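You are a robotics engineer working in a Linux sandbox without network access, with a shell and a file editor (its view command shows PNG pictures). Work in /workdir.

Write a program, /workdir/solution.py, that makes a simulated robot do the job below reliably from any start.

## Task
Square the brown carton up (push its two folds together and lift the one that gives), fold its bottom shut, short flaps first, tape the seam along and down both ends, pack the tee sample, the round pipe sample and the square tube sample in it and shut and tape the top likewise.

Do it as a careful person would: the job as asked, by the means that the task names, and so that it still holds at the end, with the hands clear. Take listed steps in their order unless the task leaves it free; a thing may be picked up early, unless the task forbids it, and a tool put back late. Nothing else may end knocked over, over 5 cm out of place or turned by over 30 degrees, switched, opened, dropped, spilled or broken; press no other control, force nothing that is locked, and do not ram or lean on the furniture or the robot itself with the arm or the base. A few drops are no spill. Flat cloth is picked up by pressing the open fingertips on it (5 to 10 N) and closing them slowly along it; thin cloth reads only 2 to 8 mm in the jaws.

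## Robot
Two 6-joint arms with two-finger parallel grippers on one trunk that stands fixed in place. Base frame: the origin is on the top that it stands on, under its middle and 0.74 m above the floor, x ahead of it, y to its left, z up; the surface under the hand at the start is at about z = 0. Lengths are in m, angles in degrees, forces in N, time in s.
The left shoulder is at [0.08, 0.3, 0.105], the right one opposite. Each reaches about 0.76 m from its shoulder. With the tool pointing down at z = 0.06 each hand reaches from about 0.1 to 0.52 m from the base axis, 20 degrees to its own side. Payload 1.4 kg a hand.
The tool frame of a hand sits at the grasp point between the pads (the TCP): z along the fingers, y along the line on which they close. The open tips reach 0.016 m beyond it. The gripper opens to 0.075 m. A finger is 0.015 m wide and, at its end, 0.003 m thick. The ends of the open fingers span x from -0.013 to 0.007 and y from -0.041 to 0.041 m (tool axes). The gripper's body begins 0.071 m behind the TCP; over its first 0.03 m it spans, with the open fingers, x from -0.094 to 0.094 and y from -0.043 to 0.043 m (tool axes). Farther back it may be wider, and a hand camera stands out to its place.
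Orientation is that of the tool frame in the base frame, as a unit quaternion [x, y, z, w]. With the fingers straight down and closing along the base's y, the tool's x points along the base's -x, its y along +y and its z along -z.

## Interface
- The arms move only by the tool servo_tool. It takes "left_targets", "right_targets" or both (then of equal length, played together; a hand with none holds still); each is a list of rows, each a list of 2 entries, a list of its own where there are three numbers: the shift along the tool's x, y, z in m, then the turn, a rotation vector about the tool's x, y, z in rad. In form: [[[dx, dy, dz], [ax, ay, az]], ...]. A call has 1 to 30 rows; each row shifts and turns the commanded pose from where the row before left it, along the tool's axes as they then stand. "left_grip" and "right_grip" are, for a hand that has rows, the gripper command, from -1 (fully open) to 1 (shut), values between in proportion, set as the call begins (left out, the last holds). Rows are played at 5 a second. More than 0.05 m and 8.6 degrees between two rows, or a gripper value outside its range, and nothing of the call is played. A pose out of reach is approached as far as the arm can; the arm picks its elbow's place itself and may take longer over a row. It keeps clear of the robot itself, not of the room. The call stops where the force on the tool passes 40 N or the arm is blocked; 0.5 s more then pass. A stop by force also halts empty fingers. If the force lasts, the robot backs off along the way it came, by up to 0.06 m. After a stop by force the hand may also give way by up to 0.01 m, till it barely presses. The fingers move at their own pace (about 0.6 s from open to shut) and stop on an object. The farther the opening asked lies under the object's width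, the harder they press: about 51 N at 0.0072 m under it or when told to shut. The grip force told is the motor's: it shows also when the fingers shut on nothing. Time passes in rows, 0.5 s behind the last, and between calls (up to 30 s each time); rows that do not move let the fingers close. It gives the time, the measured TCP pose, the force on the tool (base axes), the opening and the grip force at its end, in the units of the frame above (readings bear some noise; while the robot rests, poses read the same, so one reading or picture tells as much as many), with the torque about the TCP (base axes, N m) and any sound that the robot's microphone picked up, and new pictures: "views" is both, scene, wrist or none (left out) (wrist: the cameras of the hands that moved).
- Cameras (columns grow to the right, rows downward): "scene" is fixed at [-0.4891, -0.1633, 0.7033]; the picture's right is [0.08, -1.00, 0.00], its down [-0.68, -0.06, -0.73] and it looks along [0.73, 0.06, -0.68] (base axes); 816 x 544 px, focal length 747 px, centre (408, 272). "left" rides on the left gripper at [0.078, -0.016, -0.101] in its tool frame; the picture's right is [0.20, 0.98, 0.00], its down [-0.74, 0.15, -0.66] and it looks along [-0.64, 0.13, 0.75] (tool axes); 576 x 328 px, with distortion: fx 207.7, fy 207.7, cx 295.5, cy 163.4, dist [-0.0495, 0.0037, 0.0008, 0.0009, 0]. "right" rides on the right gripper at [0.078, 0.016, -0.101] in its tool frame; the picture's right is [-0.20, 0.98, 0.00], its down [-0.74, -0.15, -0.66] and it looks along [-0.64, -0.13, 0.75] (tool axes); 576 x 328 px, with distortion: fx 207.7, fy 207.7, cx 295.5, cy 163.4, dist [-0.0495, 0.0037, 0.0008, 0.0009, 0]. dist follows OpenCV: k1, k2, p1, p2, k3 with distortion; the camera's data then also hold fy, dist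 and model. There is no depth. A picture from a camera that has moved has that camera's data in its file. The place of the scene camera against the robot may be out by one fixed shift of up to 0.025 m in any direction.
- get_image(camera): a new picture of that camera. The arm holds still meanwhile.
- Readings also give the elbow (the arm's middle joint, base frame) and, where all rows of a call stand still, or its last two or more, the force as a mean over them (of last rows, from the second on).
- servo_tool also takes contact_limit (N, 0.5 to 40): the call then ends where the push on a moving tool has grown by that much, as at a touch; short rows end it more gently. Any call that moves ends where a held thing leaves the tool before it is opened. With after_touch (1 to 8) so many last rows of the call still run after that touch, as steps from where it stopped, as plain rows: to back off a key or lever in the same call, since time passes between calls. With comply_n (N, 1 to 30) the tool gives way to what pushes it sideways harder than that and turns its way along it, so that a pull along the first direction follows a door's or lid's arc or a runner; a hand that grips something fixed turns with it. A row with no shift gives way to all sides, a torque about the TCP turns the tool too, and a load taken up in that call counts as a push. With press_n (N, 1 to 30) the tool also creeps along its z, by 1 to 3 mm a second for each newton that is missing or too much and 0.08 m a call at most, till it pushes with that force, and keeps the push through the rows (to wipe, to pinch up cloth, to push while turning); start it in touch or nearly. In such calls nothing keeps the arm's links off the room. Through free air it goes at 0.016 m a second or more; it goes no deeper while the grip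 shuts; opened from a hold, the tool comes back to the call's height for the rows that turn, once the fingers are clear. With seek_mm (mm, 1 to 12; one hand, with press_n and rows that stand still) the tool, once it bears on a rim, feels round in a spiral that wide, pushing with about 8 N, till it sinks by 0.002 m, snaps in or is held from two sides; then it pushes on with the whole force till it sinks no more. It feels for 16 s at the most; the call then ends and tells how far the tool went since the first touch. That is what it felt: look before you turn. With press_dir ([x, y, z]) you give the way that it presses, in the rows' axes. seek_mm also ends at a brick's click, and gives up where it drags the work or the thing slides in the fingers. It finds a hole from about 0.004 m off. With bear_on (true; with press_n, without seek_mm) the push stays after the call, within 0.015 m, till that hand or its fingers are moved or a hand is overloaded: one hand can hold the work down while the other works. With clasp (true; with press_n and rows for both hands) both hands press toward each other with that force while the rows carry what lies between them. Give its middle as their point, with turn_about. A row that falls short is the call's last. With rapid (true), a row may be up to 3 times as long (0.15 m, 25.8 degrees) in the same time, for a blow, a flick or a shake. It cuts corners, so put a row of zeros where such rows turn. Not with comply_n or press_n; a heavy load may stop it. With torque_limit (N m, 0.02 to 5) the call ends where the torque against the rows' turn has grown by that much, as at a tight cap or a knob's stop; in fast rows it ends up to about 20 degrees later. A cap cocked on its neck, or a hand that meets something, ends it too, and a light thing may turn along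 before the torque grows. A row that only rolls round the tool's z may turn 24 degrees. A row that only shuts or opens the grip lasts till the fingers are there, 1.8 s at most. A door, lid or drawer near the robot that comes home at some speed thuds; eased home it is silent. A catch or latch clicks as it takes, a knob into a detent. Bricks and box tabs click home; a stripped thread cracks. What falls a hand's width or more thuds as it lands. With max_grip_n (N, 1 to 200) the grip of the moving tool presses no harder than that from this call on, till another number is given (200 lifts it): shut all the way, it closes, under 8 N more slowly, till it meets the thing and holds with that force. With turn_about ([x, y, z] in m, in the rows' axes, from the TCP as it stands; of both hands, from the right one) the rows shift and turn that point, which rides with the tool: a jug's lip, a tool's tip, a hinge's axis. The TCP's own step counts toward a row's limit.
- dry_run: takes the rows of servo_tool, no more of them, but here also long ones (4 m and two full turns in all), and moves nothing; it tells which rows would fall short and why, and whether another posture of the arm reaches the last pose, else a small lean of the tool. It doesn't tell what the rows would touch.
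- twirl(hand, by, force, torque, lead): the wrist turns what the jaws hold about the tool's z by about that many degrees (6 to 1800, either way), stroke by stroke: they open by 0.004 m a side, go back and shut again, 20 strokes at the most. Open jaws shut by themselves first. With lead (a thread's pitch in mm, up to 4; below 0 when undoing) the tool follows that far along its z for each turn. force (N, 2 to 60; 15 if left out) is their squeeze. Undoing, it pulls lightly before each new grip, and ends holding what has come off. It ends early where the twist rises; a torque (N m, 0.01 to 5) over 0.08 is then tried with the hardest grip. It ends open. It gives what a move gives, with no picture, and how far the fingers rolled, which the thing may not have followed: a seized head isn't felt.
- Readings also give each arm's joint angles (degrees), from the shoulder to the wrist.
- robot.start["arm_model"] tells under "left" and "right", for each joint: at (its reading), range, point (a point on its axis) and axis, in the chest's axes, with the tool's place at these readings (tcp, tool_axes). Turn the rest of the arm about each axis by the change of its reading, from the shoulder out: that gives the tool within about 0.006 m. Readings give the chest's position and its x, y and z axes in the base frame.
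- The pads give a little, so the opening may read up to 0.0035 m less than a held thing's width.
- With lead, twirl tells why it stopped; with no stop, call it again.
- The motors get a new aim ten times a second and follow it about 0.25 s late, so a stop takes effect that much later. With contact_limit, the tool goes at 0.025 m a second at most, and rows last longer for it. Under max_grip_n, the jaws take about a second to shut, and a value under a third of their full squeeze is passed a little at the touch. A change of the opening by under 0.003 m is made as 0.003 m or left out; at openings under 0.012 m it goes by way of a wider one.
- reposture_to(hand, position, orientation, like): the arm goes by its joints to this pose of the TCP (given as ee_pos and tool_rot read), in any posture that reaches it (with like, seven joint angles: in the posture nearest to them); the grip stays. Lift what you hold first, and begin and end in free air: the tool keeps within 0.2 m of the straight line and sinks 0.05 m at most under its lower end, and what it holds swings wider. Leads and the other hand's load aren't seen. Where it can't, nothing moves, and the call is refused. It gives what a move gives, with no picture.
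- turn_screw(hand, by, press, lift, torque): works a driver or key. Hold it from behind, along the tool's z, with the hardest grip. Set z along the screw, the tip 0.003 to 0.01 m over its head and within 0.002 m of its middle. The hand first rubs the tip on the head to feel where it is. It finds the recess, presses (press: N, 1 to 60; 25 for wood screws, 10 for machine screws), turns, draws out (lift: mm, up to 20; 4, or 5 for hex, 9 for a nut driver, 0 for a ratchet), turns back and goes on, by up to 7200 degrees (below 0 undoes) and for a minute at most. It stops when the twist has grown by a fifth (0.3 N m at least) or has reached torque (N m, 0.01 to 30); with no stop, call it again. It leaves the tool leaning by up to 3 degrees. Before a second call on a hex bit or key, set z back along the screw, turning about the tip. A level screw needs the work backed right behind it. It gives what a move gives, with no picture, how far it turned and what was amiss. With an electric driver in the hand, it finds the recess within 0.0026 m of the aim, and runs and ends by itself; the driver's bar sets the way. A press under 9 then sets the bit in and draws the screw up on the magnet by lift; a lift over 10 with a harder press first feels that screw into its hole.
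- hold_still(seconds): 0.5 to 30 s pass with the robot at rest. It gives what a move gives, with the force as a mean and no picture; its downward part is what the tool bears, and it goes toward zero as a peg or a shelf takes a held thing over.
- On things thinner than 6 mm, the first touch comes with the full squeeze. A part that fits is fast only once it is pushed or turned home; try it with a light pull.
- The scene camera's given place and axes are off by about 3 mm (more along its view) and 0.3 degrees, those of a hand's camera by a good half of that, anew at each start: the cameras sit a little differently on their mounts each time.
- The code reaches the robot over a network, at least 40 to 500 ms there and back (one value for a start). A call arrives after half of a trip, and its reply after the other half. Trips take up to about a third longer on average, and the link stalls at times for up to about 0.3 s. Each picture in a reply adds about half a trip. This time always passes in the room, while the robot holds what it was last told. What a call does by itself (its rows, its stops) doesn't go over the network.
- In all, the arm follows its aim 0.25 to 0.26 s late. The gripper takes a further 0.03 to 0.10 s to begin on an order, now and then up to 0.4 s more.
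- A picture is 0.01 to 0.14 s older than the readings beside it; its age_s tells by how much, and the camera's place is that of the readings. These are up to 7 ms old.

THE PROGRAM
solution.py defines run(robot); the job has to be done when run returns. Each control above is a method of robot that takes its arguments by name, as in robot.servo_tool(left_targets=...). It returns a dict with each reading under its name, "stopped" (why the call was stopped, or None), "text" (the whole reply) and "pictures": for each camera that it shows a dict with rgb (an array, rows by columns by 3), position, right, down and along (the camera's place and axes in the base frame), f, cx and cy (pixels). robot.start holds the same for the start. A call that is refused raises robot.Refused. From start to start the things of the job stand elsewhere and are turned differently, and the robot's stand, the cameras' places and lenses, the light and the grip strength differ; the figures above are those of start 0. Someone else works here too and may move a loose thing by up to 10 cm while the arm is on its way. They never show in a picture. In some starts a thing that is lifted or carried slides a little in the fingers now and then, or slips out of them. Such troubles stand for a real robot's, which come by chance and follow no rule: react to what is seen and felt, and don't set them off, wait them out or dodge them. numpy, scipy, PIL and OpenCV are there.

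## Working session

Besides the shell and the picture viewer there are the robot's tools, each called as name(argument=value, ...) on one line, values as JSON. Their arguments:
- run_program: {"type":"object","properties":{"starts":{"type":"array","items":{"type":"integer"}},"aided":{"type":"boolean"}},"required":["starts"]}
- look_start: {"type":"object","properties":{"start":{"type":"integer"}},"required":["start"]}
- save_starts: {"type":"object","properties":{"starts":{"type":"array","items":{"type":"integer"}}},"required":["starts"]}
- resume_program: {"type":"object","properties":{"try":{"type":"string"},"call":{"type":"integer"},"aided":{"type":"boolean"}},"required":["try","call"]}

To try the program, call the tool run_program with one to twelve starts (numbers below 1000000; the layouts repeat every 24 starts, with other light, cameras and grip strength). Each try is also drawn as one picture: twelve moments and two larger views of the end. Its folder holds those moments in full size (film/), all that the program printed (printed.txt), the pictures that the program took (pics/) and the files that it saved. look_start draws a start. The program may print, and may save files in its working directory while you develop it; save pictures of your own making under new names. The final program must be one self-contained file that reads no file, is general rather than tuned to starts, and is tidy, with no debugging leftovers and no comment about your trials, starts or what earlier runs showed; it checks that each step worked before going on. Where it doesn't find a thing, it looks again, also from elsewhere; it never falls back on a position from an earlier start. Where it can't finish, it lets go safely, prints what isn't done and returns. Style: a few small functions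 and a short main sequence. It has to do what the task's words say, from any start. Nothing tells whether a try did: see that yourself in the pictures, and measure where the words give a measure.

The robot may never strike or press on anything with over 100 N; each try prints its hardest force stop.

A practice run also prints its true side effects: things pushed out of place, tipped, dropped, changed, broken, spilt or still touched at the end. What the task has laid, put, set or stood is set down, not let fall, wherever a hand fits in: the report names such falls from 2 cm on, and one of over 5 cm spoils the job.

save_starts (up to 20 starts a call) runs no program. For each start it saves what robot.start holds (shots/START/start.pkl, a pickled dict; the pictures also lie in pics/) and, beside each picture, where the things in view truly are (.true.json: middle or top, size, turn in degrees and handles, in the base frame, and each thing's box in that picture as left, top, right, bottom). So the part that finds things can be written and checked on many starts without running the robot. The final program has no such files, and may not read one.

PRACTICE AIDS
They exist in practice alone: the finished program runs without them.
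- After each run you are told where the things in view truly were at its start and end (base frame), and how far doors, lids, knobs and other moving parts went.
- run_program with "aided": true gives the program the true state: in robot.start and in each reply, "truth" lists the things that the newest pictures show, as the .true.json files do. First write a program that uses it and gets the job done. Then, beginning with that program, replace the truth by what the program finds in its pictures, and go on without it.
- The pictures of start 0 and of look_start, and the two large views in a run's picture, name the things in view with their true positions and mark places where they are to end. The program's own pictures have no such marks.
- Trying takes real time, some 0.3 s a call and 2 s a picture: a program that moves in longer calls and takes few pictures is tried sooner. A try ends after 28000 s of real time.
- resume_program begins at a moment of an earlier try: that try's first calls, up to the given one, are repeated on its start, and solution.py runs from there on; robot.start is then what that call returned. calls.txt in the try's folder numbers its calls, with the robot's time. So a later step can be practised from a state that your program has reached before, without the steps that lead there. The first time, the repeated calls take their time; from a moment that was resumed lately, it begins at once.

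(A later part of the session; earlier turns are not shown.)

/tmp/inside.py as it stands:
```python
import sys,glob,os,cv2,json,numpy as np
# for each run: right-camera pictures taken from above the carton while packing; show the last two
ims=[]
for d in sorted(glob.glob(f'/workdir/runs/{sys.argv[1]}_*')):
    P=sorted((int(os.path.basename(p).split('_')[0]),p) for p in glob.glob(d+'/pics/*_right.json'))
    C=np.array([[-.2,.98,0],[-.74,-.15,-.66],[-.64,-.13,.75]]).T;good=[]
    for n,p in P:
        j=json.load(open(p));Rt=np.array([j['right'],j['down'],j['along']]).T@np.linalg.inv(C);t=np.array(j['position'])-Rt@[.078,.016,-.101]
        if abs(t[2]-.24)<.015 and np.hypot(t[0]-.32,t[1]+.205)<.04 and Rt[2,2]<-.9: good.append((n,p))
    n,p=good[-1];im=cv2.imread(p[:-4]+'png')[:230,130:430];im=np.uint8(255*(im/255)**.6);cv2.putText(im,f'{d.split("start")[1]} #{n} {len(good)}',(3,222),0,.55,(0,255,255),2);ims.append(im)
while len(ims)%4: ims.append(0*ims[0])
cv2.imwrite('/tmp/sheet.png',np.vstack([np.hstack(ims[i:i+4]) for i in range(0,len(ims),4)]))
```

```bash
cmp /workdir/solution.py /tmp/final_105.py && echo same; cd /workdir; timeout 25 python3 /tmp/inside.py 105 2>&1 | tail -20; ls -la /tmp/sheet.png; sed -n 1,30p /tmp/ends.py
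```

```text
same
Traceback (most recent call last):
  File "/tmp/inside.py", line 10, in <module>
    n,p=good[-1];im=cv2.imread(p[:-4]+'png')[:230,130:430];im=np.uint8(255*(im/255)**.6);cv2.putText(im,f'{d.split("start")[1]} #{n} {len(good)}',(3,222),0,.55,(0,255,255),2);ims.append(im)
        ~~~~^^^^
IndexError: list index out of range
-rw-r--r-- 1 agent agent 1053230 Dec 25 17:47 /tmp/sheet.png
import sys,glob,os,cv2,json,numpy as np
rows=[]
def cut(p,tag):
    im=cv2.imread(p);im=im[110:330,330:630] if 'scene' in p else im[:235,128:448]
    im=cv2.resize(np.uint8(255*(im/255)**.7),(213,156),interpolation=cv2.INTER_AREA);cv2.putText(im,tag,(2,12),0,.42,(0,255,255),1);return im
for d in sorted(glob.glob(f'/workdir/runs/{sys.argv[1]}_*')):
    s=d.split('start')[1]
    if sys.argv[2:] and s not in sys.argv[2:]: continue
    out=[]
    for cam in('left','right'):
        for n,p in sorted((int(os.path.basename(p).split('_')[0]),p) for p in glob.glob(d+f'/pics/*_{cam}.json')):
            j=json.load(open(p));a=np.array(j['along']);t=np.array(j['position'])+a*.22
            if n>300 and np.hypot(t[0]-.32,t[1]+.205)<.19 and .04<t[2]<.24 and os.path.exists(p.replace(f'{n:03d}_{cam}',f'{n+1:03d}_scene')) and not os.path.exists(p.replace(f'{n:03d}_{cam}',f'{n-1:03d}_left')): out.append((n,cam,p[:-4]+'png'))
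    out.sort();N=len(open(d+'/calls.txt').readlines())
    bot=[o for o in out if o[0]<N*.75][-2:];top=[o for o in out if o[0]>=N*.75][-2:]
    row=[]
    for part in(bot,top):
        t=[cut(p,f'{s} {n}{c[0]}') for n,c,p in part]
        if part: n,c,p=part[0];t.append(cut(p.replace(f'{n:03d}_{c}',f'{n+1:03d}_scene'),f'{s} scene'))
        row+=t+[np.zeros((156,213,3),np.uint8)]*(3-len(t))
    rows.append(np.hstack(row))
cv2.imwrite('/tmp/sheet.png',np.vstack(rows))
```

```bash
cd /workdir; timeout 25 python3 /tmp/ends.py 105 264 271 275 276 280 286 2>&1 | tail -3; ls -la /tmp/sheet.png
```

```text
-rw-r--r-- 1 agent agent 1193388 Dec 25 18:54 /tmp/sheet.png
```

View /tmp/sheet.png

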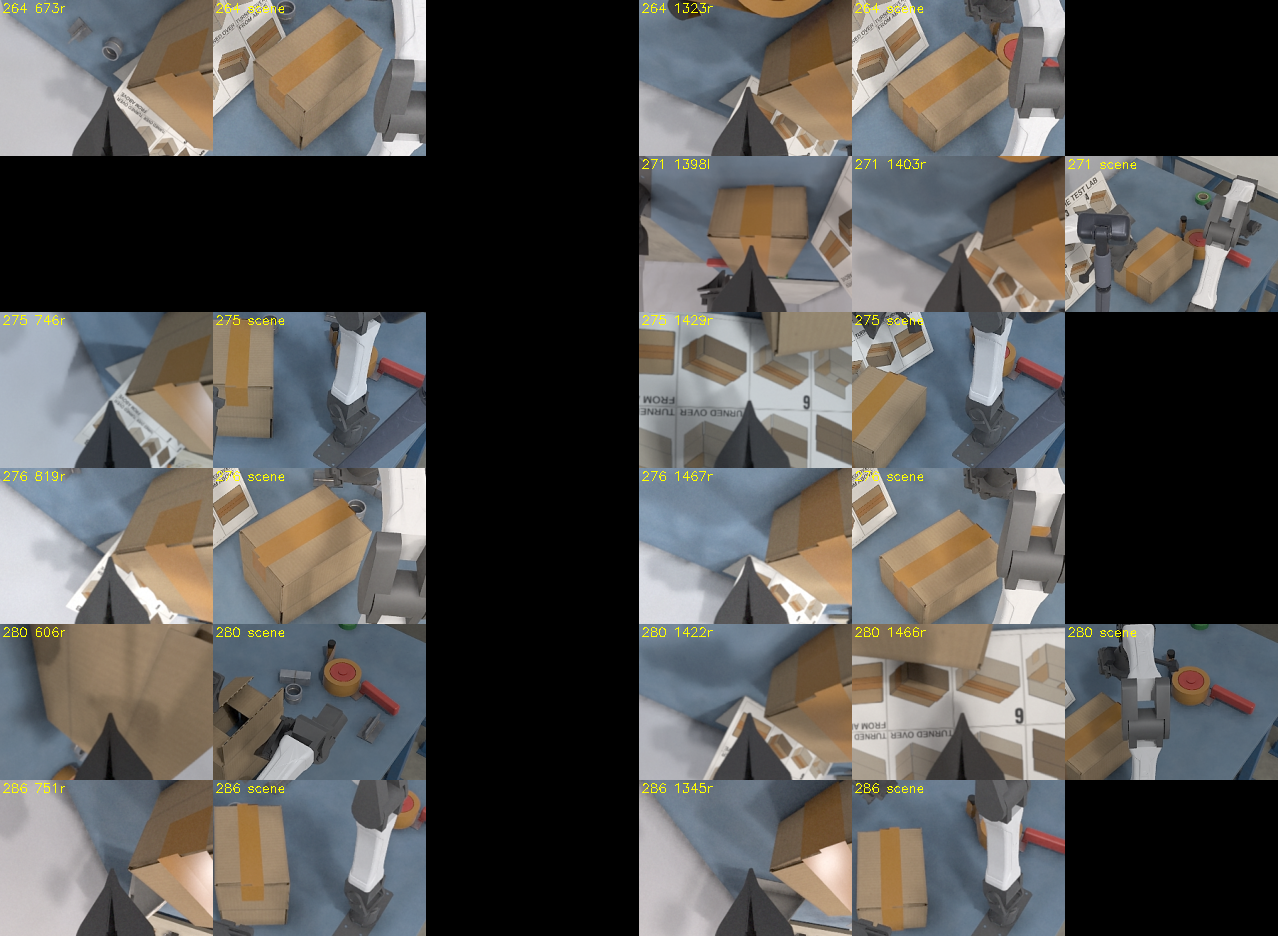

